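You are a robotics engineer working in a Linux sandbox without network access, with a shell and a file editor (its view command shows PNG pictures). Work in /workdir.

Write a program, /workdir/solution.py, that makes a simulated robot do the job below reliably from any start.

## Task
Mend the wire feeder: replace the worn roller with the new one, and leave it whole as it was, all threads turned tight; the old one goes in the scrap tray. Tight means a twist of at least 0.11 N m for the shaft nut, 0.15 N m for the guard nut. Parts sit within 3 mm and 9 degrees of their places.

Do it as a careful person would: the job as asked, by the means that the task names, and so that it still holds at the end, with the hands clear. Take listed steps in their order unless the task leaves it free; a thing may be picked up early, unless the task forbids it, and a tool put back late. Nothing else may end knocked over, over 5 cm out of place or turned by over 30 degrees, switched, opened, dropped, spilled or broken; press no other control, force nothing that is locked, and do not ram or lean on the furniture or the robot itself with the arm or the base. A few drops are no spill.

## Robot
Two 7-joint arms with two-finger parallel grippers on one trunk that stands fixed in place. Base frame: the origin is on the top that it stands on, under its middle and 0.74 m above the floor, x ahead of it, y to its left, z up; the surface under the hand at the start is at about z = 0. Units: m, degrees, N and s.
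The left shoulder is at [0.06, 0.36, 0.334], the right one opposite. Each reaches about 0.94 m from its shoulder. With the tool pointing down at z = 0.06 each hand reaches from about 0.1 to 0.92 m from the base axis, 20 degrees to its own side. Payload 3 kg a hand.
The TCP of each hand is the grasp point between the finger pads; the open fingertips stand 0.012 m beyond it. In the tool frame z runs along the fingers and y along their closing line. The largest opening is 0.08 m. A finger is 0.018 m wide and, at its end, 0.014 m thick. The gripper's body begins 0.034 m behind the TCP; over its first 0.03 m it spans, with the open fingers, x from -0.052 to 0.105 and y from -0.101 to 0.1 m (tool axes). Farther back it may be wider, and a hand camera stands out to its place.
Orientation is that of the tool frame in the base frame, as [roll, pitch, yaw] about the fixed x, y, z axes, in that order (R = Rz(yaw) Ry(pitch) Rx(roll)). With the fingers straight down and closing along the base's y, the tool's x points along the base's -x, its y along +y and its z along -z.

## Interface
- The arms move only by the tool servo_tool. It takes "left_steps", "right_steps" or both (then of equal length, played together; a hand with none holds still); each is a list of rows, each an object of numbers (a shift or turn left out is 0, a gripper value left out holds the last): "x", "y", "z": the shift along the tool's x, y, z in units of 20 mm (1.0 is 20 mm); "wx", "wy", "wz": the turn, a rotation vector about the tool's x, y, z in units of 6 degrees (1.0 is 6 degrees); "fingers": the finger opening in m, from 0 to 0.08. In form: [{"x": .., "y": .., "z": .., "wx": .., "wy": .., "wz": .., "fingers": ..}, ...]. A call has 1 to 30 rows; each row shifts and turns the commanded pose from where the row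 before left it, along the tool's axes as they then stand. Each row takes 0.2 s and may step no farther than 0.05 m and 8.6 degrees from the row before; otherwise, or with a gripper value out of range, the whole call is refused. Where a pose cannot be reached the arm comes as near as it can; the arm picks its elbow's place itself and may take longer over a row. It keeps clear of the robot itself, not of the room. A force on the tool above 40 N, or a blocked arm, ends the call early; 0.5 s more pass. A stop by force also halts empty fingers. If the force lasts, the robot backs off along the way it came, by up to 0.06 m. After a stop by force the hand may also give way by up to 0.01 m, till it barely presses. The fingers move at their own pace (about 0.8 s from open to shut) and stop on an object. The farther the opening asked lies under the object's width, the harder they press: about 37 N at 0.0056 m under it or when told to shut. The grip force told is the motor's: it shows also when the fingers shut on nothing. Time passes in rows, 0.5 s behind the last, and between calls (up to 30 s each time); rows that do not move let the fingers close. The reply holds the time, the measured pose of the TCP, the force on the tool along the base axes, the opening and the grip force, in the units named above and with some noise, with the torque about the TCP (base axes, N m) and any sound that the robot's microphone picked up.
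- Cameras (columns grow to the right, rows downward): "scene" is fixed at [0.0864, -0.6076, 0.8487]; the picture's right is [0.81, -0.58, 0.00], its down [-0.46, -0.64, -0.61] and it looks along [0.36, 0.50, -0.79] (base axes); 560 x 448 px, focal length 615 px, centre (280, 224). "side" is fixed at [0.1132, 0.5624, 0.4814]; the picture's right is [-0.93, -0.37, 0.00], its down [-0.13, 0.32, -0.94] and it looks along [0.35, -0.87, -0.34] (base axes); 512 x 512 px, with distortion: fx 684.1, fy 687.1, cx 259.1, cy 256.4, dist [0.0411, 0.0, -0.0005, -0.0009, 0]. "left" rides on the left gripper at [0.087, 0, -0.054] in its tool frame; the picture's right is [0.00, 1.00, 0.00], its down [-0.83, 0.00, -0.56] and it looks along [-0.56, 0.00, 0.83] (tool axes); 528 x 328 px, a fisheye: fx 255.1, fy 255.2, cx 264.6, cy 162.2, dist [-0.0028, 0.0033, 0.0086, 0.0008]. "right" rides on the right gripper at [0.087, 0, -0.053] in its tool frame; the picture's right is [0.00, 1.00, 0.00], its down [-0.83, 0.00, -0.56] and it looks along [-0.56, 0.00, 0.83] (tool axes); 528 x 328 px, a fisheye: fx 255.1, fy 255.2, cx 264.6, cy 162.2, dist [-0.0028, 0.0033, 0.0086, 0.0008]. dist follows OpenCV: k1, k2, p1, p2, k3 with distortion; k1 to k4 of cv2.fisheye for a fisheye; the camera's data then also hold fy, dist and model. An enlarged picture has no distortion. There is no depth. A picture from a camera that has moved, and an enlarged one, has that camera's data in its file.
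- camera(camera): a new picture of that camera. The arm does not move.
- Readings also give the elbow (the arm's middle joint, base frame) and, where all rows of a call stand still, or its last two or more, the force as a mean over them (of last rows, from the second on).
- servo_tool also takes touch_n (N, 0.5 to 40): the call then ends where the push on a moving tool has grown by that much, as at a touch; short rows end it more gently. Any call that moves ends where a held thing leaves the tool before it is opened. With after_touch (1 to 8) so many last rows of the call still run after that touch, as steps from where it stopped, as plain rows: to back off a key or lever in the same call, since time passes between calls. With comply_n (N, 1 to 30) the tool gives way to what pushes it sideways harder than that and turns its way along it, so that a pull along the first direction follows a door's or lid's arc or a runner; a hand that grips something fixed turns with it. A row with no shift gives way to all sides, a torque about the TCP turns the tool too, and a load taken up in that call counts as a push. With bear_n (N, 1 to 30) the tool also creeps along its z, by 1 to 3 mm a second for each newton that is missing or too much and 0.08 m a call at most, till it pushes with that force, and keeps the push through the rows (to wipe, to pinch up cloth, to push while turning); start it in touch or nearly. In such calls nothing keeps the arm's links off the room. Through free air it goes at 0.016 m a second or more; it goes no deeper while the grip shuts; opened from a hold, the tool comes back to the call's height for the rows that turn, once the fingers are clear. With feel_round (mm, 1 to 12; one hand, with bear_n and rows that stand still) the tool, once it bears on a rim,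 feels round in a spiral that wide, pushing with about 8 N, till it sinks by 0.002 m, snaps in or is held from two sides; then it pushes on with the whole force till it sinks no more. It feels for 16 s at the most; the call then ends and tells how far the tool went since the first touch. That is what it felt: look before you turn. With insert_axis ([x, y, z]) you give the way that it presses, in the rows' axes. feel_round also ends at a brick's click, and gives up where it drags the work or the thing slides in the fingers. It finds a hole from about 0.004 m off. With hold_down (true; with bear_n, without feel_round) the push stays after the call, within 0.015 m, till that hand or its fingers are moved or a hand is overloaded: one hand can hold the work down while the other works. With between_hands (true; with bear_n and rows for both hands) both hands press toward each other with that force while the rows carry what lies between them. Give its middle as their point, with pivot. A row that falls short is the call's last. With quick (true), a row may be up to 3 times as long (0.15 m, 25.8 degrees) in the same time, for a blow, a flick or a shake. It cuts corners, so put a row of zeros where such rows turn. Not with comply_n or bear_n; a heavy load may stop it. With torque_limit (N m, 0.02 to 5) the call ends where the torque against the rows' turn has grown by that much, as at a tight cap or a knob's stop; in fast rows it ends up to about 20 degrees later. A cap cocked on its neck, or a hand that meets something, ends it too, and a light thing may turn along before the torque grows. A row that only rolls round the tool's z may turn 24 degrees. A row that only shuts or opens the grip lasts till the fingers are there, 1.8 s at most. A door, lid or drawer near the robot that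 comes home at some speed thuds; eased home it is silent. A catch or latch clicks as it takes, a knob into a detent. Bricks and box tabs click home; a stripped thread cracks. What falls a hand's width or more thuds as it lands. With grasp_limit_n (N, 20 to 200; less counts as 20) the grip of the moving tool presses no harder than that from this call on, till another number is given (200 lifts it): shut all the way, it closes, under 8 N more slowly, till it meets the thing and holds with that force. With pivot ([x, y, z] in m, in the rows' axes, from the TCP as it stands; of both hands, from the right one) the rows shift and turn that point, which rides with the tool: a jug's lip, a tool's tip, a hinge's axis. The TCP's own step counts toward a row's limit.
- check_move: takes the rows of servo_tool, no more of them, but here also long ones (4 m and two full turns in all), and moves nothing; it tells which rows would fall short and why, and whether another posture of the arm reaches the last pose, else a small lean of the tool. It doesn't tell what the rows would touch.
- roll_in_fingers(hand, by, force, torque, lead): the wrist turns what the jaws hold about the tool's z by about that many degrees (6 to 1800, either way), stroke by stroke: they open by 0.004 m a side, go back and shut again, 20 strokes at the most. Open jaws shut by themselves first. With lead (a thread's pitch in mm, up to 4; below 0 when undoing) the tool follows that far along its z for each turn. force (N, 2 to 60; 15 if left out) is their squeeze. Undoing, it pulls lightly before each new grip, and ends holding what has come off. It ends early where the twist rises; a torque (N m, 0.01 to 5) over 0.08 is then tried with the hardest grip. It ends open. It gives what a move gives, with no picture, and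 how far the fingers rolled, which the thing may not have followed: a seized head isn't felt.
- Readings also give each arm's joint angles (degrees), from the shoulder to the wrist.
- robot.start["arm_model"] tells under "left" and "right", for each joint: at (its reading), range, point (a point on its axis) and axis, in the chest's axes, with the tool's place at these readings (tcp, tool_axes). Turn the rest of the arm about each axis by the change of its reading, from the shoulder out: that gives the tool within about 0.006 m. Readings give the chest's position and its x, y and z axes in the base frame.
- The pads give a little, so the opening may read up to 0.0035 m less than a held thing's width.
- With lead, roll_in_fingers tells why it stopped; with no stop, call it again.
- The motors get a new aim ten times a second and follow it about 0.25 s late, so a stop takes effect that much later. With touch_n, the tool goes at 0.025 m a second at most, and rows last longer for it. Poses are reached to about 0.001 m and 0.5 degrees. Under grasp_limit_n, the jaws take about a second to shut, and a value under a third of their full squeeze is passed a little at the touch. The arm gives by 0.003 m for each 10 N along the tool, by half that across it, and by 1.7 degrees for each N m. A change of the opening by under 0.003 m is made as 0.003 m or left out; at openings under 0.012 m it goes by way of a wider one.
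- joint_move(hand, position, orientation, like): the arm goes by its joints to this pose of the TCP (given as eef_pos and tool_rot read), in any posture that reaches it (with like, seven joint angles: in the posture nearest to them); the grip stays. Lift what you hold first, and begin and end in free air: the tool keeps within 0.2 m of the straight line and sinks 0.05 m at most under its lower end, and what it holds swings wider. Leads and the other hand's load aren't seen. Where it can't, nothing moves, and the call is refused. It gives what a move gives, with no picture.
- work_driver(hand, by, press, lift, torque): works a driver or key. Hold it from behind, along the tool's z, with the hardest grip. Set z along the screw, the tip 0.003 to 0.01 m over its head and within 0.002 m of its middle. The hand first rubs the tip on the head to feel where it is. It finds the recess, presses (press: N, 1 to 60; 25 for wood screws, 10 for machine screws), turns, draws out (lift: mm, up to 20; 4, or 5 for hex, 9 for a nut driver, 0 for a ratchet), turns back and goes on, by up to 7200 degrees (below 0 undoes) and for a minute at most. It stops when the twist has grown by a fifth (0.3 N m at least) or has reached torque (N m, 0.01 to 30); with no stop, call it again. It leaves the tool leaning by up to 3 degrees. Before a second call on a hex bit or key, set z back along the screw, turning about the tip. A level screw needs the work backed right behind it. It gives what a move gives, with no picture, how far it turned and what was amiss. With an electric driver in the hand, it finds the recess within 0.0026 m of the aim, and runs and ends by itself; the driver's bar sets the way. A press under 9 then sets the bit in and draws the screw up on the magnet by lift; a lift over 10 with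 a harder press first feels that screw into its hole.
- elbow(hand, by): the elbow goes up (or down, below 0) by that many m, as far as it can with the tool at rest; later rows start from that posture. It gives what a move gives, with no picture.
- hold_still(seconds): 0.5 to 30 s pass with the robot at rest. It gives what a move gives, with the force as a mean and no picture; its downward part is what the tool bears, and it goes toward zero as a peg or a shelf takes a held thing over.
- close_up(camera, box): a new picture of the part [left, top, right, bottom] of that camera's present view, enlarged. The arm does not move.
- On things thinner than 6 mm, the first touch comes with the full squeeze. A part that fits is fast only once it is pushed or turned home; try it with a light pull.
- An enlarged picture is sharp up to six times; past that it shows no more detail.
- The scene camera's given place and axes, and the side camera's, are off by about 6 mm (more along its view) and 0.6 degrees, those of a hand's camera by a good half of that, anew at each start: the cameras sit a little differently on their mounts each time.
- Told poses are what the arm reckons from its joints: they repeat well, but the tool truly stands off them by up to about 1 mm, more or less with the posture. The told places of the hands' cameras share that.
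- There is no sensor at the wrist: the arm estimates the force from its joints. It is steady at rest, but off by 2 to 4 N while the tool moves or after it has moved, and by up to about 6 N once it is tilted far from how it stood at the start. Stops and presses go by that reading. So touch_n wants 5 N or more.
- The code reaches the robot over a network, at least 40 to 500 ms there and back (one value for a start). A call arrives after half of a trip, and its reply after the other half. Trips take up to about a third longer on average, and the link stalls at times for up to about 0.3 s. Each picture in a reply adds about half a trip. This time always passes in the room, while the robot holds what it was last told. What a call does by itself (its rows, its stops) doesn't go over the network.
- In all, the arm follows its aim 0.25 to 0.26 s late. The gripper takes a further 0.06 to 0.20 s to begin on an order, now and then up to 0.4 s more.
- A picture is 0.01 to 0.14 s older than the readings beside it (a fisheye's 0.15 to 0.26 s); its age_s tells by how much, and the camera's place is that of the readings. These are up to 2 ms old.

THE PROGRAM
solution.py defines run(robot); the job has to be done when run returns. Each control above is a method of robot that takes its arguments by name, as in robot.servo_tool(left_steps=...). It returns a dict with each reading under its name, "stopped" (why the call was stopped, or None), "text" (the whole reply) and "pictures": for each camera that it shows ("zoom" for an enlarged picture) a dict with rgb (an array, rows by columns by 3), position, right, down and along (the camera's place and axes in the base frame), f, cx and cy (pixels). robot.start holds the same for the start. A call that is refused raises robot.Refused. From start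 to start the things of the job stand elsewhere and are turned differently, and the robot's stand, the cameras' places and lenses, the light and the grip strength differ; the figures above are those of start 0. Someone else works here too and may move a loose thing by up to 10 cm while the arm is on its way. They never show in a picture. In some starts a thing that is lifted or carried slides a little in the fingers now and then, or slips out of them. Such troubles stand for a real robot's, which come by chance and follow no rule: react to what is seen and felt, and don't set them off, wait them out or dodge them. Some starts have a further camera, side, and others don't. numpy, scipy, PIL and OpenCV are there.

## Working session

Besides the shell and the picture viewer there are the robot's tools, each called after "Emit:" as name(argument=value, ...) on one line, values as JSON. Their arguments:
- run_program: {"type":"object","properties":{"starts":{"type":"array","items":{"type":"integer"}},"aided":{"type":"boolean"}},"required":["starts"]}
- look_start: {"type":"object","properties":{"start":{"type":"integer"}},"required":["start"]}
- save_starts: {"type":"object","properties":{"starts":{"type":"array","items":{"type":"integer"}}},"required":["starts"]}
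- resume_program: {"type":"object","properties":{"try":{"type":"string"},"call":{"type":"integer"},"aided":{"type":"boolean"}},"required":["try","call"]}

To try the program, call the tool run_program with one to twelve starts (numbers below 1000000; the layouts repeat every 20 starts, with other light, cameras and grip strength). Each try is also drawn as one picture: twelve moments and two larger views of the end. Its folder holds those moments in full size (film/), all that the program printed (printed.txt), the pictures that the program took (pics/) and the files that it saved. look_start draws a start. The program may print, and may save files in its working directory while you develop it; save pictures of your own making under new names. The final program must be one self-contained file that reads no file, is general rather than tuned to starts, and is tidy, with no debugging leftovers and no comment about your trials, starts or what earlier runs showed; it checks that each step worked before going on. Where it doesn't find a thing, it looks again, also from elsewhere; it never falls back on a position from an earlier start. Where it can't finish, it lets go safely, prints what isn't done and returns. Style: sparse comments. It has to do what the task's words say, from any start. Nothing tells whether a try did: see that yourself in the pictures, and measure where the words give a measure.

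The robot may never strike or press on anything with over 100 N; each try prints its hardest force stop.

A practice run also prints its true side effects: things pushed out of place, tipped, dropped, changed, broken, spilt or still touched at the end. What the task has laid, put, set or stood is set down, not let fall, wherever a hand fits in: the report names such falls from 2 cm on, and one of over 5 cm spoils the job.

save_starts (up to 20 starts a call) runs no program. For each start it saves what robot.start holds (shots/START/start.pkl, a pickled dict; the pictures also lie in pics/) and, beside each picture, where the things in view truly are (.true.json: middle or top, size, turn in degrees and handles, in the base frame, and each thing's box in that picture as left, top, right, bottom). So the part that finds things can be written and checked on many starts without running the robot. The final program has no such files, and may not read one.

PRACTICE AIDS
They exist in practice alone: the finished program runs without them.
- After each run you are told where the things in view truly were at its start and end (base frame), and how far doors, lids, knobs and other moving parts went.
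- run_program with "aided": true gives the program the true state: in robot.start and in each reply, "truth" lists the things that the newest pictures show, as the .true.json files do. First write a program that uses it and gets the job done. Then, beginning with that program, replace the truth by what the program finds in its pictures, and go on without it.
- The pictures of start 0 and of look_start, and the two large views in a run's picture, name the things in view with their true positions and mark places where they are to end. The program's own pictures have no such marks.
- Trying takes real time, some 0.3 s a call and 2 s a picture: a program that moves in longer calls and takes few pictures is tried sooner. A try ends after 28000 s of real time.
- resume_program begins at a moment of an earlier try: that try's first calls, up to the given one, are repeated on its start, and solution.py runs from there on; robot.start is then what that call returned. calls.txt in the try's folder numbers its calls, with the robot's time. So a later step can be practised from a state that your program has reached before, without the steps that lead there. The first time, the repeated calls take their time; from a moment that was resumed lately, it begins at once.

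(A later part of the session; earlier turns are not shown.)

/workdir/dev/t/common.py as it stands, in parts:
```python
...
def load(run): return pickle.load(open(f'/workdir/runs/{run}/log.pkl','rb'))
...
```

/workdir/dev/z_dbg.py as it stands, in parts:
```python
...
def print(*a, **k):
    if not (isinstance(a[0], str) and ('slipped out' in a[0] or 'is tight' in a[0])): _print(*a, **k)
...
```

```bash
cd /workdir; cat dev/a_head.py dev/f_room.py dev/e_arm.py
```

```text
"""Replaces the wire feeder's worn roller. The left hand works; the right one helps where it can't reach."""
import heapq
from contextlib import suppress
from functools import cached_property, lru_cache
from itertools import product

import cv2
import numpy as np
from scipy.ndimage import distance_transform_edt, gaussian_filter1d
from scipy.optimize import least_squares
from scipy.spatial import ConvexHull
from scipy.spatial.transform import Rotation

DOWN = np.diag([-1.0, 1.0, -1.0])
UP = np.array([0.0, 0.0, 1.0])
EYE = np.array([0.087, 0.0, -0.0535])
GAZE = np.array([-0.5613, 0.0, 0.8276])
PINCH = 0.006
TRAVEL = 0.17
LOW = 0.024
LEANS = (-28, 48)
YOKE_SLANT = -12
GRIP = 40
STROKE = 240
PULL = 0.004
THREAD = 0.006
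LEAD = 0.001

WORK = (0.35, -0.15)
CELL = 0.004
SHIFTS = ((0, 0, 0), (0.03, -0.06, 0.04), (0.0, 0.07, 0.04))
OVERVIEWS = (((0.22, -0.15, 0.33), 0), ((0.33, 0.0, 0.33), -90), ((0.38, -0.15, 0.33), -180))
REST = {'left': ((0.40, 0.36, 0.42), -90), 'right': ((0.30, -0.62, 0.38), 0)}
TRAY = (0.055, 0.045)

# The feeder's measures, from the foot of its shaft, with y toward the spool.
DECK = 0.0453
CASE = ((0.012, 0.0555), (0.0635, 0.1335))
PLATE = ((0.012, -0.0049), (0.0496, 0.0645))
SPOOL = (0.012, 0.13)
WALL = -0.0515
GATE = WALL - 0.03
FITTINGS = [  # centre, half sides, rounding, top
    (CASE[0], (0.011, 0.155), 0.0, 0.008),
    (SPOOL, (0, 0), 0.049, 0.091), (SPOOL, (0, 0), 0.016, 0.107),
    ((0, 0), (0, 0), 0.009, 0.049), ((0, 0), (0.004, 0.004), 0.0, 0.063), ((0, 0), (0, 0), 0.003, 0.083),
    ((0, -0.048), (0, 0), 0.003, 0.111), ((0, 0.048), (0, 0), 0.003, 0.104)]
for way in (-1, 1):
    FITTINGS += [((0, 0.048 * way), (0, 0), 0.006, 0.095), ((0.035, 0.026 * way), (0, 0), 0.003, 0.063),
                 ((0.0195, 0.058 * way), (0.006, 0.005), 0.0, 0.063), ((0.0195, 0.036 * way), (0, 0.018), 0.002, 0.059)]


class Slipped(Exception):
    """The part isn't in the fingers."""


class Stuck(Exception):
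    """A step can't be done."""


class OutOfReach(Stuck):
    """A step can't be done with this arm."""


def turn(axis, deg):
    return Rotation.from_euler(axis, deg, degrees=True).as_matrix()


def facing(yaw, pitch=0.0):
    """Tool pointing down; a pitch above 0 lifts the camera's side."""
    return turn('z', yaw) @ turn('y', pitch) @ DOWN


def wrap(a, period=360.0):
    return (a + period / 2) % period - period / 2


def heading(R):
    return wrap(np.degrees(np.arctan2(R[1, 1], R[0, 1])) - 90)


def pitch_of(R):
    return np.degrees(np.arctan2(R[2, 0], -R[2, 2]))


def tilt_of(R):
    return np.degrees(np.arccos(np.clip(R[2, 2], -1, 1)))


def angle(A, B):
    return np.degrees(Rotation.from_matrix(A.T @ B).magnitude())


def at(p, z):
    return np.array([p[0], p[1], z], float)


def apart(a, b):
    return np.linalg.norm(np.asarray(a)[..., :2] - np.asarray(b)[:2], axis=-1)


def ramp(v, lo, hi):
    return np.clip((v - lo) / (hi - lo), 0, 1)


def grid(centre, half, res, z):
    t = np.arange(-round(half / res), round(half / res) + 1) * res
    return np.stack(np.broadcast_arrays(centre[0] + t[:, None], centre[1] + t, z), -1)


def slab(points, centre, half, yaw=0.0):
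    """Level distance to a rectangle, below 0 inside it."""
    c, s = np.cos(np.radians(yaw)), np.sin(np.radians(yaw))
    x, y = points[..., 0] - centre[0], points[..., 1] - centre[1]
    u, v = np.abs(c * x + s * y) - half[0], np.abs(c * y - s * x) - half[1]
    return np.hypot(np.maximum(u, 0), np.maximum(v, 0)) + np.minimum(np.maximum(u, v), 0)


def sphere(n):
    """Directions spread evenly."""
    k = np.arange(n)
    z = 1 - (2 * k + 1) / n
    return np.c_[np.sqrt(1 - z * z)[:, None] * np.c_[np.cos(2.39996 * k), np.sin(2.39996 * k)], z].astype(np.float32)


MAP = grid(WORK, 0.5, CELL, 0.0)
SIGHTS = sphere(300)


def on_map(layer, points, corner=MAP[0, 0], res=CELL):
    cell = np.clip(((points[..., :2] - corner[:2]) / res + 0.5).astype(int), 0, len(layer) - 1)
    return layer[cell[..., 0], cell[..., 1]]


class Room:
    """What is known to stand where, as upright prisms and a map of the rest."""

    def __init__(self, parts):
        self.parts = parts
        self.robot_body = [((0, 0), (0, 0), 0, 0.06, 1.0)]
        self.skyline = np.full(MAP.shape[:2], TRAVEL)
        self.shaft = self.yaw = self.tray = self.tray_yaw = self.table = self.unknown = None

    def on_feeder(self, p):
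        return self.shaft + turn('z', self.yaw) @ np.r_[p, 0][:3]

    def off_feeder(self, points):
        return slab(points, self.on_feeder(CASE[0]), CASE[1], self.yaw)

    def hides(self, eye, points):
        """Whether the feeder stands between an eye and the points."""
        crossing = lambda z: points + (eye - points) * (z - points[..., 2:]) / (eye[2] - points[..., 2:])
        spool = [apart(crossing(z), self.on_feeder(SPOOL)) < 0.055 for z in (0.07, 0.091)]
        return (self.off_feeder(crossing(DECK)) < 0) | spool[0] | spool[1]

    def off_tray(self, points):
        return slab(points, self.tray, TRAY, self.tray_yaw)

    def chart(self, bare):
        """Whatever hides the table is taken to rise steeply from its outline."""
        known = (self.off_feeder(MAP) < 0.03) | (self.off_tray(MAP) < 0.025)
        other = cv2.morphologyEx((~bare & ~known).astype(np.uint8), cv2.MORPH_OPEN, np.ones((15, 15), np.uint8)) > 0
        self.table = distance_transform_edt(~other) * CELL
        beyond_edge = MAP[..., 1] < np.percentile(MAP[bare][:, 1], 0.5)
        self.unknown = np.minimum(1.85 * CELL * distance_transform_edt(other & ~beyond_edge), 0.28)
        for radius, margin in ((0.125, -0.02), (0.06, 0.04)):
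            disc = cv2.getStructuringElement(cv2.MORPH_ELLIPSE, (2 * int(radius / CELL) + 1,) * 2)
            self.skyline = np.maximum(self.skyline, cv2.dilate(self.unknown, disc) + margin)

    def headroom(self, *corners):
        """The height at which the hand can travel and turn along a way."""
        return on_map(self.skyline, np.linspace(corners[:-1], corners[1:], 30)).max()

    def gates(self, a, b):
        """Corners that take a load the short way on or off the feeder, over the open side of its deck."""
        corners = []
        for p, q in ((a, b), (b, a)):
            x, y, _ = (p - self.shaft) @ turn('z', self.yaw)
            beyond = (q - self.shaft) @ turn('z', self.yaw)[:, 0] > CASE[0][0] + CASE[1][0]
            if self.off_feeder(p) < 0 < self.off_feeder(q) and x < 0.035 and not beyond:
                corners.append(self.on_feeder((GATE, y)))
        return corners

    def prisms(self, skip):
        out = [(self.on_feeder(c), half, self.yaw, r, top) for c, half, r, top in FITTINGS] + self.robot_body
        out.append((self.tray, TRAY, self.tray_yaw, 0.0, 0.002))
        for k in range(4):
            yaw, (a, b) = self.tray_yaw + 90 * k, TRAY[::-1] if k % 2 else TRAY
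            out.append((self.tray + turn('z', yaw) @ [a - 0.0015, 0, 0], (0.0015, b), yaw, 0.0, 0.031))
        for part in self.parts:
            if part is skip or part.state in ('held', 'lost'):
                continue
            for solid in part.solids:
                points = part.p + solid @ part.R.T
                centre, sides, yaw = cv2.minAreaRect(np.float32(points[:, :2] * 1000))
                half = np.array(sides) / 2000
                r = half.min() * (len(solid) > 8 and abs(part.R[2, 2]) > 0.9)
                out.append((np.array(centre) / 1000, half - r, yaw, r, points[:, 2].max()))
        return out

    def relief(self, points, skip, margin):
        """The height of whatever stands within a margin of each point."""
        top = DECK * (self.off_feeder(points) < margin)
        for c, half, yaw, r, z in self.prisms(skip):
            top = np.maximum(top, z * (slab(points, c, half, yaw) < r + margin))
        return top

    def airspace(self):
        """A map of how low a carried part may pass."""
        unknown = cv2.dilate(self.unknown, np.ones((7, 7)))
        return np.maximum(np.maximum(self.relief(MAP, None, 0.013), unknown), LOW) + 0.008

    def gap(self, points, prisms):
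        """How near the points come to anything; a level floor may be neared more closely."""
        z = points[:, 2]
        gaps = [5 * z, np.maximum(self.off_feeder(points), 5 * (z - DECK))]
        height = on_map(self.unknown, points)
        gaps.append(np.where(height > 0, (z - height) / 2, 1))
        gaps += [np.maximum(slab(points, c, half, yaw) - r, z - top) for c, half, yaw, r, top in prisms]
        return min(g.min() for g in gaps)

    def floor(self, p):
        return DECK if self.off_feeder(p) < 0 else 0.004 if self.off_tray(p) < 0 else 0.0

    def clearance(self, points, skip):
        """Level distance to the nearest thing that stands on the table, the feeder's case aside."""
        gaps = [slab(points, c, half, yaw) - r for c, half, yaw, r, _ in self.prisms(skip)[len(FITTINGS):]]
        return np.min([on_map(self.table, points), *gaps], axis=0)

    def free_spots(self, arms, part):
        """Places on the bare table to set a part down, with its heading there, the best first."""
        free = np.minimum(self.table, self.off_feeder(MAP))
        for c, half, yaw, r, _ in self.prisms(part):
            free = np.minimum(free, slab(MAP, c, half, yaw) - r)
        points = MAP[::2, ::2].reshape(-1, 3)
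        over = lambda v: np.maximum(v, 0)
        way = np.linspace(self.on_feeder((GATE, 0)), points, 12)
        cost = 0.12 * apart(points, self.shaft) + over(0.02 - self.off_feeder(way)).max(0)
        cost += 0.5 * over(0.012 - on_map(free, way)).max(0)
        cost += sum(over(apart(points, arm.base) - 0.62) + over(0.33 - apart(points, arm.base)) for arm in arms)
        cost += 4 * sum(over(r + 0.14 - apart(points, c)) for c, _, _, r, _ in self.robot_body)
        cost += over(0.175 - points[:, 0]) + over(0.05 - apart(points, part.p))
        found = []
        for yaw in (self.yaw, self.yaw + 90) if part.plan else (self.yaw,):
            width, length = part.plan or (part.radius, part.radius)
            spine = points + np.linspace(-1, 1, 3)[:, None, None] * (turn('z', yaw) @ [0, length - width, 0])
            space = on_map(free, spine).min(0) - width + 0.012 * bool(part.plan)
            total = cost + 2 * over(0.04 - space) + over(0.09 - self.off_feeder(spine).min(0))
            total[space < 0.018] = np.inf
            for _ in range(8):
                k = total.argmin()
                if np.isfinite(total[k]):
                    found.append((total[k], points[k], yaw))
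                total[apart(points, points[k]) < 0.025] = np.inf
        return [spot[1:] for spot in sorted(found, key=lambda spot: spot[0])]


def rows_of(poses):
    rows = []
    for (a, A), (b, B) in zip(poses, poses[1:]):
        shift, spin = A.T @ (b - a) / 0.02, Rotation.from_matrix(A.T @ B).as_rotvec(degrees=True) / 6
        rows.append(dict(zip(('x', 'y', 'z', 'wx', 'wy', 'wz'), map(float, [*shift, *spin]))))
    return rows


class Arm:
    def __init__(self, robot, side, room):
        self.robot, self.side, self.room = robot, side, room
        model = robot.start['arm_model'][side]
        chest = np.array(robot.start['chest axes']).T
        self.base = np.array(robot.start['chest position']) + chest @ model['point'][0]
        room.robot_body.append((self.base, (0, 0), 0, 0.1, 0.4))
        self.wrist_middle = np.mean(model['range'][6])
        self.shoulder_sense = np.sign((chest @ model['axis'][0])[2])
        self.wrist_sense = np.sign((chest @ model['axis'][6])[2])
        self.lens = robot.start['pictures'][side]
        self.fix, self.white, self.load = np.zeros(6), None, None
        self.read(robot.start)
        self.sync()

    def read(self, reply):
        get = lambda name: np.array(reply[self.side + '_' + name], float)
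        self.stopped = reply['stopped']
        self.p, self.R = get('eef_pos'), turn('xyz', get('tool_rot'))
        self.force, self.torque = get('ft_force'), get('wrist_torque')
        self.width, self.q = float(get('grip_width')), get('joint angles')

    def sync(self):
        self.aim_p, self.aim_R = self.p.copy(), self.R.copy()

    def bearing(self, p):
        return np.degrees(np.arctan2(p[1] - self.base[1], p[0] - self.base[0]))

    def wrist_for(self, p, R):
        """The last joint's angle at a pose, with the elbow up."""
        return self.wrist_middle + wrap(self.wrist_sense * (heading(R) - self.bearing(p)) - self.wrist_middle)

    def easy_yaw(self, p):
        return self.bearing(p) + self.wrist_sense * self.wrist_middle

    def course(self, start, end, step, rate):
        """Poses along a straight line, turning the way that the wrist has room for."""
        (p0, R0), (p, R) = start, end
        swing = wrap(heading(R) - heading(R0))
        if abs(swing) > 45:
            wrist = self.wrist_sense * (self.wrist_for(p, R) - self.wrist_for(p0, R0))
            swing += 360 * round((wrist + wrap(self.bearing(p) - self.bearing(p0)) - swing) / 360)
        rest = Rotation.from_matrix(R0.T @ turn('z', -swing) @ R).as_rotvec()
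        whole = abs(swing) + np.degrees(np.linalg.norm(rest))
        n = int(max(1, np.ceil(np.linalg.norm(p - p0) / step), np.ceil(whole / rate)))
        return [(p0 + (p - p0) * k, turn('z', swing * k) @ R0 @ Rotation.from_rotvec(rest * k).as_matrix())
                for k in np.linspace(0, 1, n + 1)]

    def reaches(self, *poses):
        way = [(self.aim_p, self.aim_R), *poses]
        rows = [row for a, b in zip(way, way[1:]) for row in rows_of(self.course(a, b, 0.15, 40))]
        return 'fall short' not in self.robot.check_move(**{self.side + '_steps': rows})['text']

    def servo(self, rows, **how):
        self.read(self.robot.servo_tool(**{self.side + '_steps': rows}, **how))
        if self.stopped:
            self.sync()
        self.check_load()

    def check_load(self):
        part = self.load
        if part and not self.holds(part):
            part.state, part.p, part.R = 'lost', self.p + self.R @ part.offset, self.R @ part.twist
            self.sync()
            self.grip(part.width + 0.008)
            raise Slipped(part)

    def holds(self, part):
        return abs(self.width - part.width) < 0.003

    def go(self, p, R=None, step=0.04, fingers=None, **how):
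        end = np.array(p, float), self.aim_R if R is None else R
        return self.follow(self.course((self.aim_p, self.aim_R), end, step, 8.0), fingers, **how)

    def follow(self, poses, fingers=None, **how):
        """Tells whether the hand got to the last of the poses."""
        rows, (p, R) = rows_of(poses), poses[-1]
        if fingers is not None:
            rows[0]['fingers'] = float(fingers)
        for i in range(0, len(rows), 30):
            self.servo(rows[i:i + 30], **how)
            if self.stopped:
                return False
        if np.linalg.norm(self.p - p) > 0.006 or angle(self.R, R) > 3:
            self.sync()
            return False
        # Half of what a free move misses by is taken for drift of the commanded pose.
        trust = 0.0 if how else 0.5
        self.aim_p = p + trust * (self.p - p)
        self.aim_R = R @ Rotation.from_rotvec(trust * Rotation.from_matrix(R.T @ self.R).as_rotvec()).as_matrix()
        return True

    def creep(self, z, step=0.002, touch=5, way=UP):
        """Down or up to a height or to a touch; tells whether it touched. Only a touch that repeats counts."""
        sense = np.sign(z - self.p[2])
        for _ in range(8):
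            was = self.p[2]
            if self.go(self.aim_p + way * (z - self.aim_p[2]) / way[2], step=step, touch_n=touch):
                return False
            if sense * (self.p[2] - was) < 0.0008:
                break
            step = min(step, 0.002)
        return True

    def rise(self, z=TRAVEL):
        if self.p[2] < z - 0.005:
            self.go(at(self.aim_p, z), step=0.02)

    def detour(self, a, b):
        """A corner that keeps the way off the arm's own base, or the hand's turn off the other arm's."""
        other = self.base * [1, -1, 1]
        if apart(b, other) < 0.25 < apart(a, other):
            return [other + at(b - other, 0) * 0.29 / apart(b, other)]
        if apart(a, b) < 0.15 or apart(np.linspace(a, b, 20)[4:-4], self.base).min() > 0.3:
            return []
        return [self.base + turn('z', (self.bearing(a) + self.bearing(b)) / 2) @ [0.39, 0, 0]]

    def hover(self, p, R, fingers=None):
        """Over a place by way of free air, with the elbow up."""
        corners = [*self.detour(self.p, p), p]
        z = self.room.headroom(self.p, *corners)
        self.rise(z)
        there = all(self.go(at(q, max(p[2], z)), R, fingers=fingers) for q in corners)
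        if not there or abs(self.q[2]) > 35:
            self.rise(z + 0.05)
            there = self.swing_to(at(p, max(p[2], z + 0.05)), R) or there
        return there and (self.aim_p[2] < max(p[2], TRAVEL) + 0.003 or self.go(at(p, max(p[2], TRAVEL)), R))

    def carry(self, p, R):
        """Takes the load over a place, no higher than the things on the way call for."""
        part, z = self.load, self.aim_p[2]
        corners = self.room.gates(self.p, p) or self.detour(self.p, p)
        corners = np.array([at(q, z) for q in (self.aim_p, *corners, p)])
        marks = np.cumsum([0, *np.linalg.norm(np.diff(corners, axis=0), axis=1)])
        turns = [S for _, S in self.course((corners[0], self.aim_R), (corners[-1], R), 0.002, 2.0)]
        s = np.linspace(0, marks[-1], len(turns))
        way = np.transpose([np.interp(s, marks, c) for c in corners.T])
        body = np.concatenate([part.wires[0, ::2] * [k, k, 1] for k in (1, 0.66, 0.33)])
        shape = np.r_[hand_shape(part.width), part.offset + body @ part.twist.T]
        points = way[:, None] + shape @ np.swapaxes(turns, 1, 2)
        need = (on_map(self.room.airspace(), points) - points[..., 2]).max(1)
        need[[0, -1]] = np.maximum(need[[0, -1]], (0, p[2] - z))
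        way[:, 2] += (need - 1.5 * np.abs(s[:, None] - s)).max(1)
        if way[:, 2].max() > max(TRAVEL + 0.02, p[2], z) + 0.001:
            return self.hover(p, R)
        poses = self.course((self.aim_p, self.aim_R), (way[0], self.aim_R), 0.015, 8.0)
        for k, (q, S) in enumerate(zip(way, turns)):
            if k == len(way) - 1 or np.linalg.norm(q - poses[-1][0]) > 0.013 or angle(S, poses[-1][1]) > 6:
                poses.append((q, S))
        if not self.follow(poses):
            return self.hover(p, R)
        if abs(self.q[2]) > 35:
            with suppress(self.robot.Refused):
                self.read(self.robot.elbow(hand=self.side, by=0.2))
            self.check_load()
        return True

    def swing_to(self, p, R):
        like = [self.shoulder_sense * self.bearing(p), 15, 0, 125, 0, 35, self.wrist_for(p, R)]
        try:
            self.read(self.robot.joint_move(
                hand=self.side, position=p.tolist(), like=[float(a) for a in like],
                orientation=Rotation.from_matrix(R).as_euler('xyz', degrees=True).tolist()))
        except self.robot.Refused:
            return False
        self.sync()
        self.check_load()
        return self.go(p, R)

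    def grip(self, opening=0.0):
        if opening:
            self.load = None
        self.servo([{'fingers': float(min(opening, 0.08))}], grasp_limit_n=GRIP)

    def roll(self, by, push=0.0):
        """Pushes along the tool, then turns it clockwise as seen from above."""
        n = int(abs(by) // 24 + 1)
        self.aim_p, self.aim_R = self.aim_p + push * self.aim_R[:, 2], self.aim_R @ turn('z', by)
        self.servo([{'z': push / 0.02}] * bool(push) + [{'wz': float(by) / n / 6}] * n)

    def wind(self, phase, push=0.0):
        """Rolls to a heading that is counted from the middle of the wrist's range."""
        self.roll(wrap(heading(self.aim_R) - self.easy_yaw(self.p)) - phase, push)

    def wait(self, seconds):
        self.read(self.robot.hold_still(seconds=seconds))
        self.check_load()

    def look(self, target=None, radius=None):
        """A new picture, enlarged around a target where one is given."""
        self.wait(0.5)
        if target is None:
            pic = self.robot.camera(camera=self.side)['pictures'][self.side]
        else:
            d = self.R.T @ (target - self.p) - EYE
            x, y, z = d[1], d @ np.cross(GAZE, [0, 1, 0]), d @ GAZE
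            k = self.lens['f'] * np.arctan2(np.hypot(x, y), z) / max(np.hypot(x, y), 1e-9)
            h, w = self.lens['rgb'].shape[:2]
            half = np.clip(self.lens['f'] * np.arctan(radius / np.linalg.norm(d)), 44, h / 2 - 1)
            u, v = np.clip([self.lens['cx'] + k * x, self.lens['cy'] + k * y], half, [w - half, h - half])
            box = [float(a) for a in (u - half, v - half, u + half, v + half)]
            pic = self.robot.close_up(camera=self.side, box=box)['pictures']['zoom']
        return View(pic, self.R, self.width, self.fix, np.ones(3) if self.white is None else self.white)

    def stand_by(self):
        p, yaw = REST[self.side]
        p, R = np.array(p), facing(yaw)
        if np.linalg.norm(self.p - p) > 0.01:
            self.hover(p, R)
```

```bash
cd /workdir; ls runs/063_start463 | head -20; cat dev/y_drop.py; cat dev/x_t.py; cat dev/mk.sh
```

```text
calls.txt
film
film.png
log.pkl
log.txt
pics
printed.txt
solution.py


# ---- development: injected drops
FUSE = dict(t=None, z=None, part=None, left=4, p=0.3, only=None, rng=None)
_servo = Arm.servo
def servo(self, rows, **how):
    F = FUSE
    if F['rng'] is None: F['rng'] = np.random.default_rng(int(SPY.start['pictures']['scene']['rgb'].sum()) if 'scene' in SPY.start['pictures'] else 0)
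    if not self.load:
        if F['part'] == self.side: F['part'] = None
    elif F['part'] != self.side and 'z' in rows[-1] and 'x' in rows[-1]:
        F['part'], F['z'] = self.side, self.p[2]
        ok = F['left'] > 0 and (F['only'] is None or self.load.name in F['only']) and F['rng'].random() < F['p']
        F['t'] = F['rng'].uniform(0.3, 9.0 if self.load.name == 'yoke' else 4.5) if ok else None
    if self.load and F['t'] is not None and F['part'] == self.side and 'bear_n' not in how:
        z = self.p[2]
        for k, r in enumerate(rows):
            z += self.R[2] @ [r.get(a, 0) * 0.02 for a in 'xyz']
            if z > F['z'] + 0.012: F['z'] = -1
            if F['z'] < 0: F['t'] -= 0.2
            if F['t'] < 0:
                F['t'] = None; F['left'] -= 1
                rows = [dict(r) for r in rows[:k + 2]]
                rows[k]['fingers'] = min(0.08, self.width + 0.004)
                self.read(self.robot.servo_tool(**{self.side + '_steps': rows}))
                self.sync(); P('INJECT', self.load.name, mm(self.p)); print('inj', end=' ')
                return _servo(self, [{'fingers': 0.0}], grasp_limit_n=GRIP)
        if F['z'] < 0: F['t'] -= 0.6
    return _servo(self, rows, **how)
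Arm.servo = servo


import re
def work(self):
    L, Rr = self.left, self.right
    L.go(at(L.p, 0.36)); L.hover(np.array([0.36, -0.12, 0.30]), facing(-90))
    for rest in [(0.30, -0.62, 0.38), (0.42, -0.50, 0.45), (0.17, -0.70, 0.38), (0.06, -0.72, 0.38), (-0.06, -0.70, 0.38), (-0.17, -0.62, 0.38)]:
        p = np.array(rest); Rr.go(p, facing(Rr.bearing(p) + 47))
        P('REST', rest, mm(Rr.p), Rr.q)
        for b in (70, 48, 20, -15):
            out = []
            for yaw in range(-180, 180, 45):
                way = turn('z', b)[:, 0]; R = facing(yaw)
                a = at(Rr.base, 0.17) + way * 0.34
                if abs(L.wrist_for(a - 0.1 * way, R) - L.wrist_middle) > 160: out.append('  -'); continue
                rows = rows_of(L.course((L.aim_p, L.aim_R), (a, R), 0.15, 40)); n = len(rows)
                rows += rows_of([(a - way * 0.01 * k, R) for k in range(20)])
                t = L.robot.check_move(left_steps=rows)['text']
                m = re.search(r'\(row (\d+): ([^;]*)', t)
                out.append('%3d%s' % (34 - (int(m.group(1)) - n - 1), '' if 'other arm' in m.group(2) else '*') if m else ' ok')
            P('  b', b, ' '.join(out))
Job.work = work
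cd /workdir/dev; cat a_head.py b_view.py c_find.py d_part.py e_arm.py f_room.py g_job.py > ../solution.py
for k in "$@"; do cat $k.py >> ../solution.py; done
python3 -m pyflakes ../solution.py 2>/dev/null | grep -v redefin; python3 -m py_compile ../solution.py
```

View /workdir/runs/063_start463/film.png

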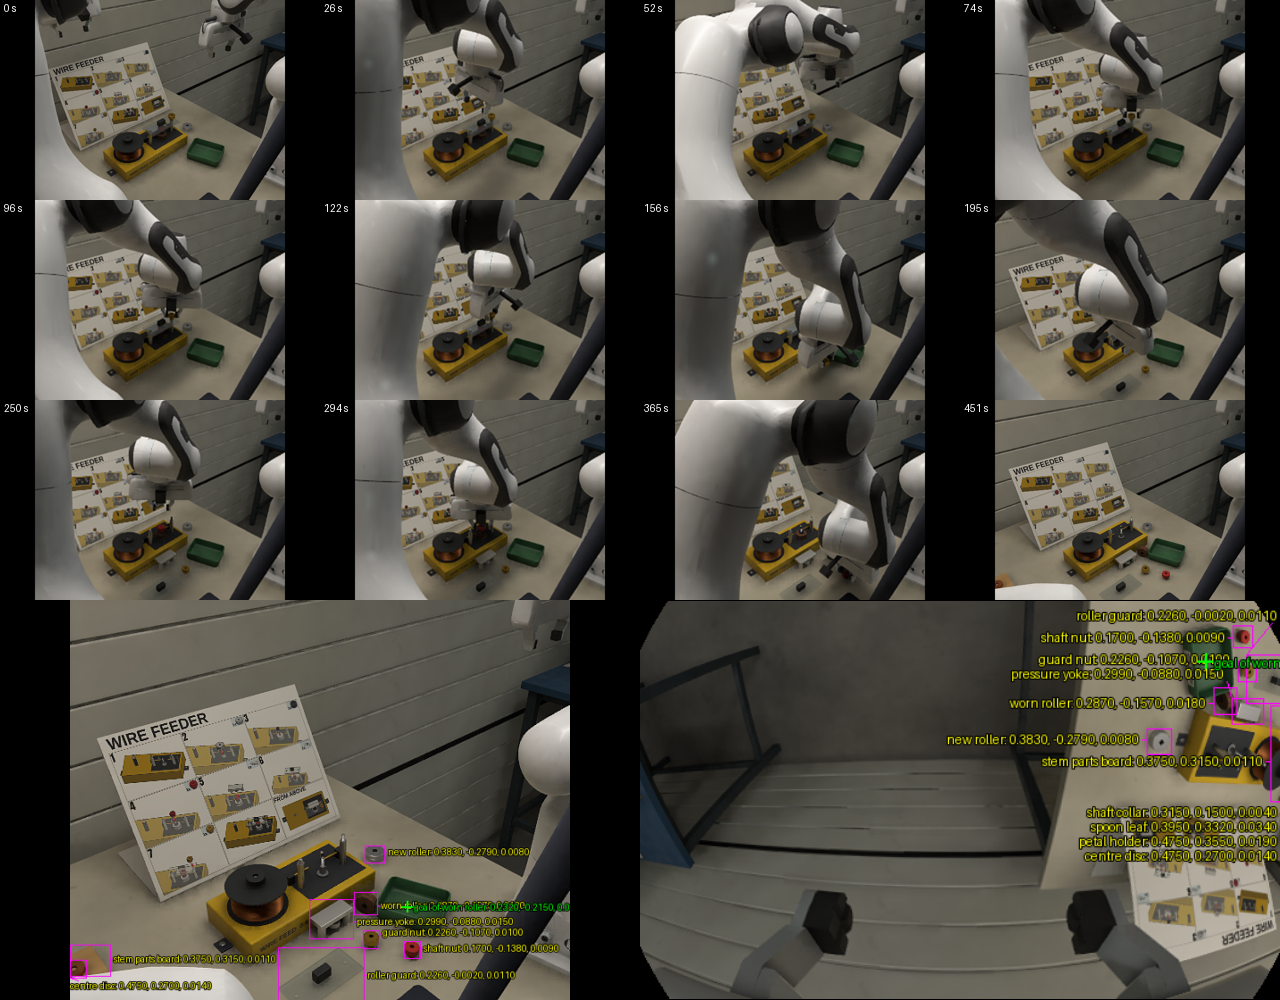

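```bash
cd /workdir; cat dev/z_dbg.py | head -100; cat dev/d_part.py; ls dev/t | head -50
```

```text
# ---- development logging
import pickle, traceback, time as _time
_f = open('log.txt', 'w')
_print = print
def print(*a, **k):
    if not (isinstance(a[0], str) and ('slipped out' in a[0] or 'is tight' in a[0])): _print(*a, **k)
LOG, TRUTH, NOW, DEPTH = [], {}, [0.0], [0]
TRUE_NAME = {'guard': 'roller guard', 'yoke': 'pressure yoke', 'collar': 'shaft collar'}
np.set_printoptions(precision=4, suppress=True, linewidth=250)
def P(*a): print('%6.1f' % NOW[0], ' ' * DEPTH[0], *a, file=_f, flush=True)
def mm(v): return (np.asarray(v) * 1000).round(1)
class Spy:
    def __init__(self, robot): self._r = robot; self.start = robot.start; self.Refused = robot.Refused; self.n = 0; self.upd(robot.start)
    def fill(self):
        for side in ('left', 'right'): self.start['pictures'].setdefault(side, dict(f=255.1, cx=264.6, cy=162.2, rgb=np.zeros((328, 528, 3))))
        return self
    def upd(self, r):
        NOW[0] = r.get('time', NOW[0])
        for t in r.get('truth') or []:
            t['c'] = np.array(t.get('centre', t.get('top'))); t['t'] = NOW[0]; TRUTH[t['name']] = t
    def __getattr__(self, name):
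        def call(**kw):
            self.n += 1
            r = getattr(self._r, name)(**kw); self.upd(r)
            if name == 'check_move':
                if 'short' in r['text']: P('   no reach:', r['text'][29:110])
            elif r.get('stopped') and ('as much as was asked' not in r['stopped']): P('   #%d' % self.n, name, 'STOP', r['stopped'][:150])
            return r
        return call
def tr(part):
    t = TRUTH.get(TRUE_NAME.get(part.name, part.name))
    return 'true %s y%s t%s' % (mm(t['c']).astype(int), t['yaw'], t.get('tilt')) if t else 'true ?'
def brief(a):
    if isinstance(a, Part): return a.name
    if isinstance(a, Arm): return a.side[0].upper()
    if isinstance(a, np.ndarray): return 'y%.0f/p%.0f' % (heading(a), pitch_of(a)) if a.ndim == 2 else str(mm(a))
    if isinstance(a, tuple): return '(' + ' '.join(map(brief, a)) + ')'
    if isinstance(a, list): return '[%d]' % len(a)
    if isinstance(a, float): return '%.4f' % a
    return str(a)
def spy(cls, name, enter=False):
    f = getattr(cls, name)
    def g(self, *a, **k):
        if enter: P('>', name, *map(brief, a), '#%d' % SPY.n)
        DEPTH[0] += 1
        try: r = f(self, *a, **k)
        finally: DEPTH[0] -= 1
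        arm = next((x for x in (self, *a) if isinstance(x, Arm)), None); part = next((x for x in a if isinstance(x, Part)), None)
        if not enter or r is not None:
            P(name, *([] if enter else map(brief, a)), '->', brief(r), *(['| tcp', mm(arm.p), 'F', arm.force, 'w', arm.width, 'q3', round(arm.q[2])] if arm and name not in ('choose', 'inspect') else []), *(['| est', mm(part.p), '%.0f t%.0f %s' % (heading(part.R), tilt_of(part.R), part.state), tr(part)] if part and part.p is not None and name != 'choose' else []))
        return r
    setattr(cls, name, g)
for n in ('remove', 'fit', 'search', 'pick', 'slide_on', 'unscrew', 'screw_down', 'scrap', 'park', 'locate', 'drag', 'prop_up', 'lay_down'): spy(Job, n, True)
for n in ('measure_feeder', 'inspect', 'choose', 'close_on', 'set_down', 'twist_of', 'height_of', 'still_there', 'draw_up', 'find_tray_again'): spy(Job, n)
spy(Arm, 'creep'); spy(Arm, 'swing_to'); spy(Arm, 'carry')
_look = Arm.look
def look(self, *a):
    v = _look(self, *a)
    pic = dict(v.pic); pic['rgb'] = cv2.imencode('.jpg', pic['rgb'], [1, 95])[1]
    LOG.append(dict(t=NOW[0], n=SPY.n, pic=pic, R=self.R.copy(), p=self.p.copy(), w=self.width, fix=self.fix.copy(), white=np.ones(3) if self.white is None else self.white.copy(), side=self.side, args=a, truth={k: dict(t) for k, t in TRUTH.items()}))
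    return v
Arm.look = look
_roll = Arm.roll
def roll(self, by, first=0.0):
    z = self.p[2]; _roll(self, by, first)
    if abs(by) > 100 and self.width < 0.027: P('roll %d dz %.1f' % (by, (self.p[2] - z) * 1e3), mm(self.p), 'F', self.force, 'Tz', self.torque[2], 'w', self.width, self.q.round().astype(int), *[tr(p) for p in (JOB.parts[0], JOB.parts[3]) if apart(JOB.room.on_feeder(p.seat), self.p) < 0.01])
Arm.roll = roll
_cl = Arm.check_load
def check_load(self):
    try: _cl(self)
    except Slipped as e: P('SLIP', e.args[0].name, mm(e.args[0].p)); print('slip', e.args[0].name, 'z%d' % (e.args[0].p[2] * 1e3), end='; '); raise
Arm.check_load = check_load
_fp = fit_pose
def fit_pose(views, part, near, span, relief):
    s, p, R = r = _fp(views, part, near, span, relief)
    P('fit_pose %d views %.2f' % (len(views), s), mm(p + R[:, 2] * part.height / 2), 't%.0f' % tilt_of(R), tr(part)); return r
_se = Job.search
def search(self, part):
    first = part.p is None; _se(self, part)
    if not first: print('found', part.name, mm(part.p - self.room.shaft).astype(int), 't%.0f' % tilt_of(part.R), end='; ')
Job.search = search
_run, _init, _work = run, Job.__init__, Job.work
def init(self, robot):
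    global JOB
    JOB = self; _init(self, robot)
def work(self):
    try: _work(self)
    except Exception: P(traceback.format_exc()); raise
Job.__init__, Job.work = init, work
def run(robot):
    global SPY
    SPY = Spy(robot).fill()
    try: _run(SPY)
    except Exception as e:
        P(traceback.format_exc()); print('CRASH', repr(e), end='')
    finally:
        P('end', mm(JOB.room.shaft) if JOB.room.shaft is not None else None, JOB.room.yaw); pickle.dump(LOG, open('log.pkl', 'wb'))


def drum(radius, lo, hi, x=0.0, y=0.0):
    a = np.radians(np.arange(0, 360, 15))
    return np.array([(x + radius * np.cos(k), y + radius * np.sin(k), z) for k in a for z in (lo, hi)])


def block(x, y, lo, hi):
    return np.array([(i, j, z) for i, j in ((x, y), (-x, y), (-x, -y), (x, -y)) for z in (lo, hi)])


class Part:
    """A part and where it is. Its frame stands at its foot, it's pinched at its waist, and left alone it reclines."""

    def __init__(self, name, solids, tone, width, waist, seat, tip, period=1, plan=None, tight=None, clear=(), recline=0):
        self.name, self.tone, self.width, self.waist = name, tone, width, waist
        self.opaque, self.solids = solids, [*solids, *clear]
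        self.seat, self.tip, self.period, self.plan, self.tight = np.array(seat, float), tip, period, plan, tight
        self.points, self.recline = np.concatenate(self.solids), recline
        self.height = self.points[:, 2].max()
        self.radius = apart(self.points, (0, 0)).max()
        self.reach = np.linalg.norm(np.concatenate(solids), axis=1).max()
        self.hand_yaw = 180 if plan and width > plan[1] else -90
        self.sides = plan and (self.hand_yaw, self.hand_yaw + 180)
        self.state, self.p, self.R = 'seated', None, np.eye(3)
        self.offset = self.twist = None

    def lift(self, R):
        """How far the foot lies over the lowest point."""
        return 0.0 if R[2, 2] > 0.999 else -(self.points @ R[2]).min()

    def middle(self):
        return self.p + self.R[:, 2] * self.waist

    def lay(self, p, R):
        """Notes a loose part's pose; one that's alike at both ends is taken with its upper end as its top."""
        if len(self.solids) == 1 and R[2, 2] < 0:
            p, R = p + R[:, 2] * self.height, R @ turn('x', 180)
        self.state, self.p, self.R = 'loose', p, R

    def stands(self):
        return self.state == 'loose' and not self.recline and self.R[2, 2] > 0.99999 and self.p[2] < 0.005

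    @cached_property
    def wires(self):
        """Points along all edges, their tangents, and the outward normals of those on a drum's side."""
        out = []
        for solid in self.solids:
            for i, a in enumerate(solid):
                for b, side in ((solid[i - 2], False), (solid[i - 1], True))[:1 + i % 2]:
                    n = int(np.ceil(np.linalg.norm(b - a) / 0.002))
                    radial = at(a - solid.mean(0), 0) * (side and len(solid) > 8)
                    radial /= apart(radial, (0, 0)) + 1e-9
                    out += [(a + (k + 0.5) * (b - a) / n, (b - a) / n, radial) for k in range(n)]
        return np.array(out).transpose(1, 0, 2)

    @cached_property
    def outlines(self):
        """For each of the SIGHTS, points and tangents spread evenly over the edges that show."""
        points, tangents, normals = self.wires
        hulls = [ConvexHull(solid).equations for solid in self.opaque]
        out = []
        for d in SIGHTS:
            shows = np.abs(normals @ d) <= 0.131 * apart(d, (0, 0))
            for faces in hulls:
                rate = faces[:, :3] @ d + 1e-9
                t = -(points @ faces[:, :3].T + faces[:, 3] + 0.0002) / rate
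                shows &= t[:, rate > 0].min(1) < np.maximum(t[:, rate < 0].max(1), 0)
            length = np.cumsum(shows * np.linalg.norm(np.cross(tangents, d), axis=1))
            k = np.searchsorted(length, (np.arange(48) + 0.5) / 48 * length[-1])
            out.append((points[k], tangents[k]))
        return np.float32(out).swapaxes(0, 1)


def make_parts():
    roller = [drum(0.019, 0, 0.016)]
    yoke = [block(0.015, 0.035, 0.023, 0.031), drum(0.01, 0.007, 0.016, 0.002),
            drum(0.0055, 0, 0.023, 0.008, 0.026), drum(0.0055, 0, 0.023, 0.008, -0.026)]
    return (
        Part('guard nut', [drum(0.0068, 0, 0.007), drum(0.0118, 0.007, 0.019)], yellow, 0.0235, 0.0138,
             (0, -0.048, 0.099), 0.111, tight=0.15),
        Part('guard', [block(0.007, 0.014, 0.004, 0.022)], black, 0.0133, 0.015,
             (0, 0, 0.095), 0.111, 180, (0.028, 0.06), clear=[block(0.028, 0.06, 0, 0.004)]),
        Part('yoke', yoke, steel, 0.0693, 0.029, (0.027, 0, 0.045), 0.069, 180, (0.015, 0.035), recline=58),
        Part('shaft nut', [drum(0.0068, 0, 0.006), drum(0.0113, 0.006, 0.018)], crimson, 0.0226, 0.013,
             (0, 0, 0.073), 0.083, tight=0.11),
        Part('collar', [drum(0.0078, 0, 0.008)], black, 0.0148, 0.0075, (0, 0, 0.065), 0.083),
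        Part('worn roller', roller, rust, 0.0374, 0.013, (0, 0, 0.049), 0.083),
        Part('new roller', roller, steel, 0.0374, 0.013, (0, 0, 0.049), 0.083, 90))


def panel(x0, x1, y, depth, step=0.006):
    xs, ys = (np.linspace(a, b, int(np.ceil((b - a) / step)) + 1) for a, b in ((x0, x1), (-y, y)))
    return np.array([(i, j, -depth) for i in xs for j in ys])


PALM = np.concatenate([
    panel(-0.024, 0.024, 0.102, 0.034), panel(-0.031, 0.031, 0.102, 0.04, 0.009),
    panel(-0.035, 0.035, 0.102, 0.058, 0.011), panel(-0.036, 0.036, 0.102, 0.078, 0.012),
    panel(-0.036, 0.036, 0.102, 0.1, 0.012), panel(-0.055, 0, 0.021, 0.045),
    panel(0.073, 0.108, 0.019, 0.051), panel(-0.055, 0.11, 0.021, 0.066, 0.011),
    *(drum(0.055 + 0.012 * (depth > 0.15), -depth, -depth - 0.012) for depth in np.arange(0.1, 0.26, 0.024))])


@lru_cache
def hand_shape(opening):
    fingers = [(x, way * (opening / 2 + k * np.interp(depth, (0.008, 0.034), (0.0145, 0.027))), -depth)
               for depth in np.arange(-0.012, 0.034, 0.0075) for x in np.linspace(-0.009, 0.009, 5)
               for k in (0, 0.25, 0.5, 0.75, 1) for way in (-1, 1)]
    return np.concatenate([fingers, PALM])
a.txt
b.txt
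carry.py
cases.py
chg.py
common.py
gmap.py
lay.py
lean.py
loc.py
loc2.py
loc3.py
neg.py
rooms.pkl
rooms.py
spots.py
v1.py
v2.py
v3.py
v4.py
v5.py
v6.py
v7.py
yk.py
```

```bash
cd /workdir; cat dev/t/common.py; sed -n 1,40p dev/t/lay.py; grep -E "set_down|inspect|search|tray" runs/063_start463/log.txt | cut -c1-260 | head -30; python3 - <<'E'
import pickle
L=pickle.load(open('/workdir/runs/063_start463/log.pkl','rb'))
for k,t in L[-1]['truth'].items(): print(k,t['c'],t['yaw'],t.get('tilt'),t.get('size'))
E
```

```text
import sys,pickle,glob,numpy as np,cv2
sys.path.insert(0,'/workdir/dev')
from lm import sheet
np.set_printoptions(precision=4,suppress=True,linewidth=200)
def load(run): return pickle.load(open(f'/workdir/runs/{run}/log.pkl','rb'))
def truth(L):
    T={}
    for l in L:
        for t in l.get('truth') or []: T.setdefault(t['name'],t)
    return T
ST=[1,2,3,4,9,11,12,13,15,16,18,19]
def src(*n): return ''.join(open(f'/workdir/dev/{k}.py').read() for k in n)
def rgb_of(l): return cv2.imdecode(l['pic']['rgb'],1)
def view_of(l,View):
    pic=dict(l['pic']); pic['rgb']=rgb_of(l); return View(pic,l['R'],l['w'],l['fix'],l['white'])
def near(L,t): return min(L,key=lambda l:abs(l['t']-t))
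import sys; sys.path.insert(0, '/workdir/dev/t')
from lean import *
def sim(a):
    s, tilt, seed = a
    j = setup(s); r = j.room; arm = j.left; y = j.yoke; rng = np.random.default_rng(seed + 100 * s)
    def rest(c, yaw, t):
        R = turn('z', yaw) @ turn('y', -t)
        p = at(c - R[:, 2] * 0.02, y.lift(R)); y.lay(p, R)
    while True:
        rest(r.shaft + [rng.uniform(-0.2, -0.07), rng.uniform(-0.08, 0.12), 0], rng.uniform(0, 360), tilt)
        pts = y.p + y.wires[0] @ y.R.T
        if not (r.relief(pts, y, 0.001) > pts[:, 2] + 0.001).any(): break
    log = []
    def sd(a, pt, plan, shove=None):
        R = plan[1] @ pt.twist; side = np.cross(UP, R[:, 1]); t = np.degrees(np.arctan2(R[:, 2] @ side, R[2, 2]))
        t2 = 0 if shove is not None else 58 if -27 < t < 117 else -90 if -135 < t <= -27 else 180
        rest(plan[0] + plan[1] @ pt.offset + R[:, 2] * 0.02, heading(R), t2); log.append('lay(%d,%d,y%d,p%d)%d' % (*plan[0][:2] * 1e3, heading(plan[1]), pitch_of(plan[1]), t2)); return True
    j.set_down = sd; j.turn_aside = lambda *a: True
    t0 = time.time()
    for n in range(8):
        arm.p = arm.aim_p = np.array([0.25, -0.1, 0.17]); arm.R = arm.aim_R = facing(-90)
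        plan = j.choose(arm, j.grasps(y), y)
        if plan is None:
            plan = j.choose(arm, j.drags(y), y)
            if plan is None: log.append('X'); break
            y.p = y.p + plan[3]; log.append('drag%d' % (np.linalg.norm(plan[3]) * 1e3)); continue
        p, R, _ = plan; arm.p = arm.aim_p = p; arm.R = arm.aim_R = R
        y.offset, y.twist, y.state = R.T @ (y.p - p), R.T @ y.R, 'held'; log.append('pick%d' % pitch_of(R))
        S = turn('z', r.yaw) @ y.twist.T
        if j.choose(arm, [(0, r.on_feeder(y.seat) - S @ y.offset, S, 0.078)], y): log.append('SEAT(y%d,p%d)' % (heading(S), pitch_of(S))); break
        j.park(arm, y)
    return '%d t%d %.0fs ' % (s, tilt, time.time() - t0) + ' '.join(log)
if __name__ == '__main__':
    with Pool(2) as pool:
        for l in pool.imap(sim, [(s, int(t), 0) for t in sys.argv[1].split(',') for s in eval(sys.argv[2])]): print(l[:230])
  30.8  > search new roller #20
 167.8    set_down L guard nut ([ 226.4 -106.    20.5] y0/p0 0.0355) -> True | tcp [ 226.4 -106.3  169.9] F [ 0.6  0.7 -0.1] w 0.0359 q3 -7 | est [ 225.9 -106.4    0. ] -135 t0 loose true [ 226 -107   10] y-99.0 t0
 195.4    set_down L guard ([226.   -2.6  21.3] y-90/p0 0.0253) -> True | tcp [225.8  -3.  169.9] F [-0.1  0.4 -0.8] w 0.0253 q3 1 | est [225.8  -2.3   0. ] 0 t0 loose true [226  -2  11] y-90.0 t0
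 243.6     set_down L yoke ([296.8 -88.3  34.8] y0/p-12 0.0800) [8. 0. 0.] -> True | tcp [297.8 -87.6 169.7] F [1.8 0.9 0.1] w 0.0801 q3 -26 | est [298.9 -88.2   0. ] -180 t0 loose true [300 -88  15] y90.0 t0
 367.1    set_down L shaft nut ([ 170.  -138.2   19.4] y-90/p0 0.0346) -> True | tcp [ 170.1 -137.4  170. ] F [ 1.1 -0.1 -0.9] w 0.0347 q3 -11 | est [ 169.5 -138.4    0. ] 133 t0 loose true [ 170 -138    9] y30.0 t0
 396.5    set_down L collar ([314.  150.   13.2] y-60/p-0 0.0268) -> True | tcp [314.  149.9 170.4] F [ 1.  -0.2 -1.5] w 0.027 q3 -35 | est [314.8 149.6   0. ] 30 t0 loose true [315 150   4] y-60.0 t0
 414.5  > search worn roller #208
new roller [ 0.383 -0.279  0.008] -130.0 0 [0.038, 0.038, 0.016]
shaft collar [0.315 0.15  0.004] -60.0 0 [0.016, 0.016, 0.008]
pressure yoke [ 0.299 -0.088  0.015] 90.0 0 [0.07, 0.03, 0.03]
roller guard [ 0.226 -0.002  0.011] -90.0 0 [0.12, 0.056, 0.022]
shaft nut [ 0.17  -0.138  0.009] 30.0 0 [0.023, 0.023, 0.018]
guard nut [ 0.226 -0.107  0.01 ] -99.0 0 [0.024, 0.024, 0.019]
worn roller [ 0.287 -0.157  0.018] 24.0 90 [0.038, 0.038, 0.016]
scrap [ 0.232 -0.215  0.004] 24.0 None [0.104, 0.084]
feeder leaflet [ 0.628 -0.114  0.133] -91.0 0 [0.42, 0.193, 0.265]
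scrap tray [ 0.232 -0.215  0.015] 24.0 0 [0.11, 0.09, 0.03]
spool nut [0.38  0.    0.098] -90.0 0 [0.031, 0.031, 0.015]
wire spool [0.38  0.    0.068] -90.0 0 [0.097, 0.097, 0.045]
stem sleeve [0.265 0.26  0.028] 90.0 0 [0.016, 0.016, 0.036]
centre disc [0.475 0.27  0.014] 90.0 0 [0.03, 0.03, 0.008]
stem parts board [0.375 0.315 0.011] -90.0 0 [0.17, 0.28, 0.022]
spoon leaf [0.395 0.332 0.034] -90.0 1 [0.095, 0.036, 0.046]
```

```bash
cd /workdir; cat dev/t/lean.py; cat dev/t/rooms.py; cat dev/t/cases.py | head -50
```

```text
import sys, pickle; sys.path.insert(0, '/workdir/dev/t')
from gmap import *
import cv2, time
RO = pickle.load(open('/workdir/dev/t/rooms.pkl', 'rb'))
def setup(s):
    j = Job(Fake()); r = j.room
    for k in 'shaft yaw tray tray_yaw table unknown skyline'.split(): setattr(r, k, RO[s][k])
    for p in j.parts[:-1]: j.seated(p)
    j.new.lay(at(RO[s]['new'], 0), np.eye(3))
    arm = j.left
    def sd(a, pt, plan, shove=None):
        pt.lay(at(plan[0], 0), plan[1] @ pt.twist); return True
    j.set_down = sd
    for part in (j.parts[0], j.guard):
        arm.p = arm.aim_p = part.p + UP * 0.03; arm.R = arm.aim_R = facing(part.hand_yaw)
        part.state = 'held'; part.twist = arm.R.T; part.offset = np.array([0, 0, part.waist + PINCH]); arm.load = part
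        j.park(arm, part)
    del j.set_down
    j.new.state = j.worn.state = 'lost'; j.yoke.state = 'held'
    return j
def tile(s):
    j = setup(s); r = j.room; arm = j.left; prisms = r.prisms(j.yoke)
    G = grid((0.3, -0.1), 0.33, 0.002, 0)[25:-25]
    h = np.maximum(r.relief(G, None, 0), on_map(r.unknown, G))
    im = cv2.applyColorMap(np.uint8(np.clip(np.sqrt(h / 0.2), 0, 1) * 255), cv2.COLORMAP_VIRIDIS)
    for x in np.arange(0.12, 0.5, 0.03):
        for y in np.arange(-0.4, 0.2, 0.03):
            p = np.array([x, y, 0.022])
            if on_map(r.table, p) < 0.04 or r.off_feeder(p) < 0.03 or r.clearance(p, j.yoke) < 0.035: continue
            for yaw in range(0, 360, 30):
                a = j.hardship(arm, p, facing(yaw, 40), 0.08, prisms)
                if a > 2.5: continue
                b = j.hardship(arm, p + UP * 0.008, facing(yaw, -26), 0.08, prisms)
                u = (p[:2] - G[0, 0, :2]) / 0.002; d = turn('z', yaw)[:2, 0] * 7
                cv2.line(im, tuple(np.int32(u[::-1])), tuple(np.int32((u + d)[::-1])), (255, 255, 255) if b < 2.5 else (0, 0, 255))
    im = np.ascontiguousarray(im[::-1, ::-1]); cv2.putText(im, str(s), (4, 16), 0, 0.5, (0, 0, 255)); return im
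if __name__ == '__main__':
    with Pool(4) as pool: tiles = pool.map(tile, sorted(RO))
    cv2.imwrite('/workdir/m1.png', np.vstack([np.hstack(tiles[i:i + 5]) for i in range(0, 20, 5)]))
import sys, re, pickle, glob; sys.path.insert(0, '/workdir/dev/t')
from common import *
exec(src(*'a_head b_view c_find d_part e_arm f_room g_job'.split()))
out = {}
for d in sorted(glob.glob('/workdir/runs/04[02]_start*')):
    run = d.split('/')[-1]; s = int(run.split('start')[1]) % 20
    if s in out: continue
    L = load(run); end = open(d + '/log.txt').read().split(' end ')[-1]
    v = [float(x) for x in re.findall(r'-?[\d.]+(?:e-?\d+)?', end)]
    views = []
    for l in L[:3]:
        l = dict(l, fix=L[7]['fix'], white=L[7]['white']); views.append(view_of(l, View))
    room = Room([]); room.shaft, room.yaw = np.array(v[:3]) / 1e3, v[3]
    _, room.tray, room.tray_yaw = find_tray(views, WORK, 0.35)
    room.chart(table_map(views))
    out[s] = dict(room.__dict__, new=L[7]['truth']['new roller']['c'])
pickle.dump(out, open('/workdir/dev/t/rooms.pkl', 'wb')); print(sorted(out))
from common import *
def cases(pattern):
    out=[]
    for d in sorted(glob.glob(f'/workdir/runs/{pattern}')):
        try: C,room=pickle.load(open(d+'/cases.pkl','rb'))
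        except FileNotFoundError: continue
        L=pickle.load(open(d+'/log.pkl','rb'))
        for c in C:
            c=dict(c,run=d.split('/')[-1],room=room,L=L); t=c['truth']
            c['rel']=t['c']-room['shaft']; c['tilt']=t['tilt']
            out.append(c)
    return out
SEAT={'guard nut':(0,-.048),'yoke':(.027,0)}
def odd(c): return c['rel'][2]>-.1 and not (np.hypot(*(c['rel'][:2]-SEAT.get(c['part'],(0,0))))<.003 and c['tilt']<5)
```

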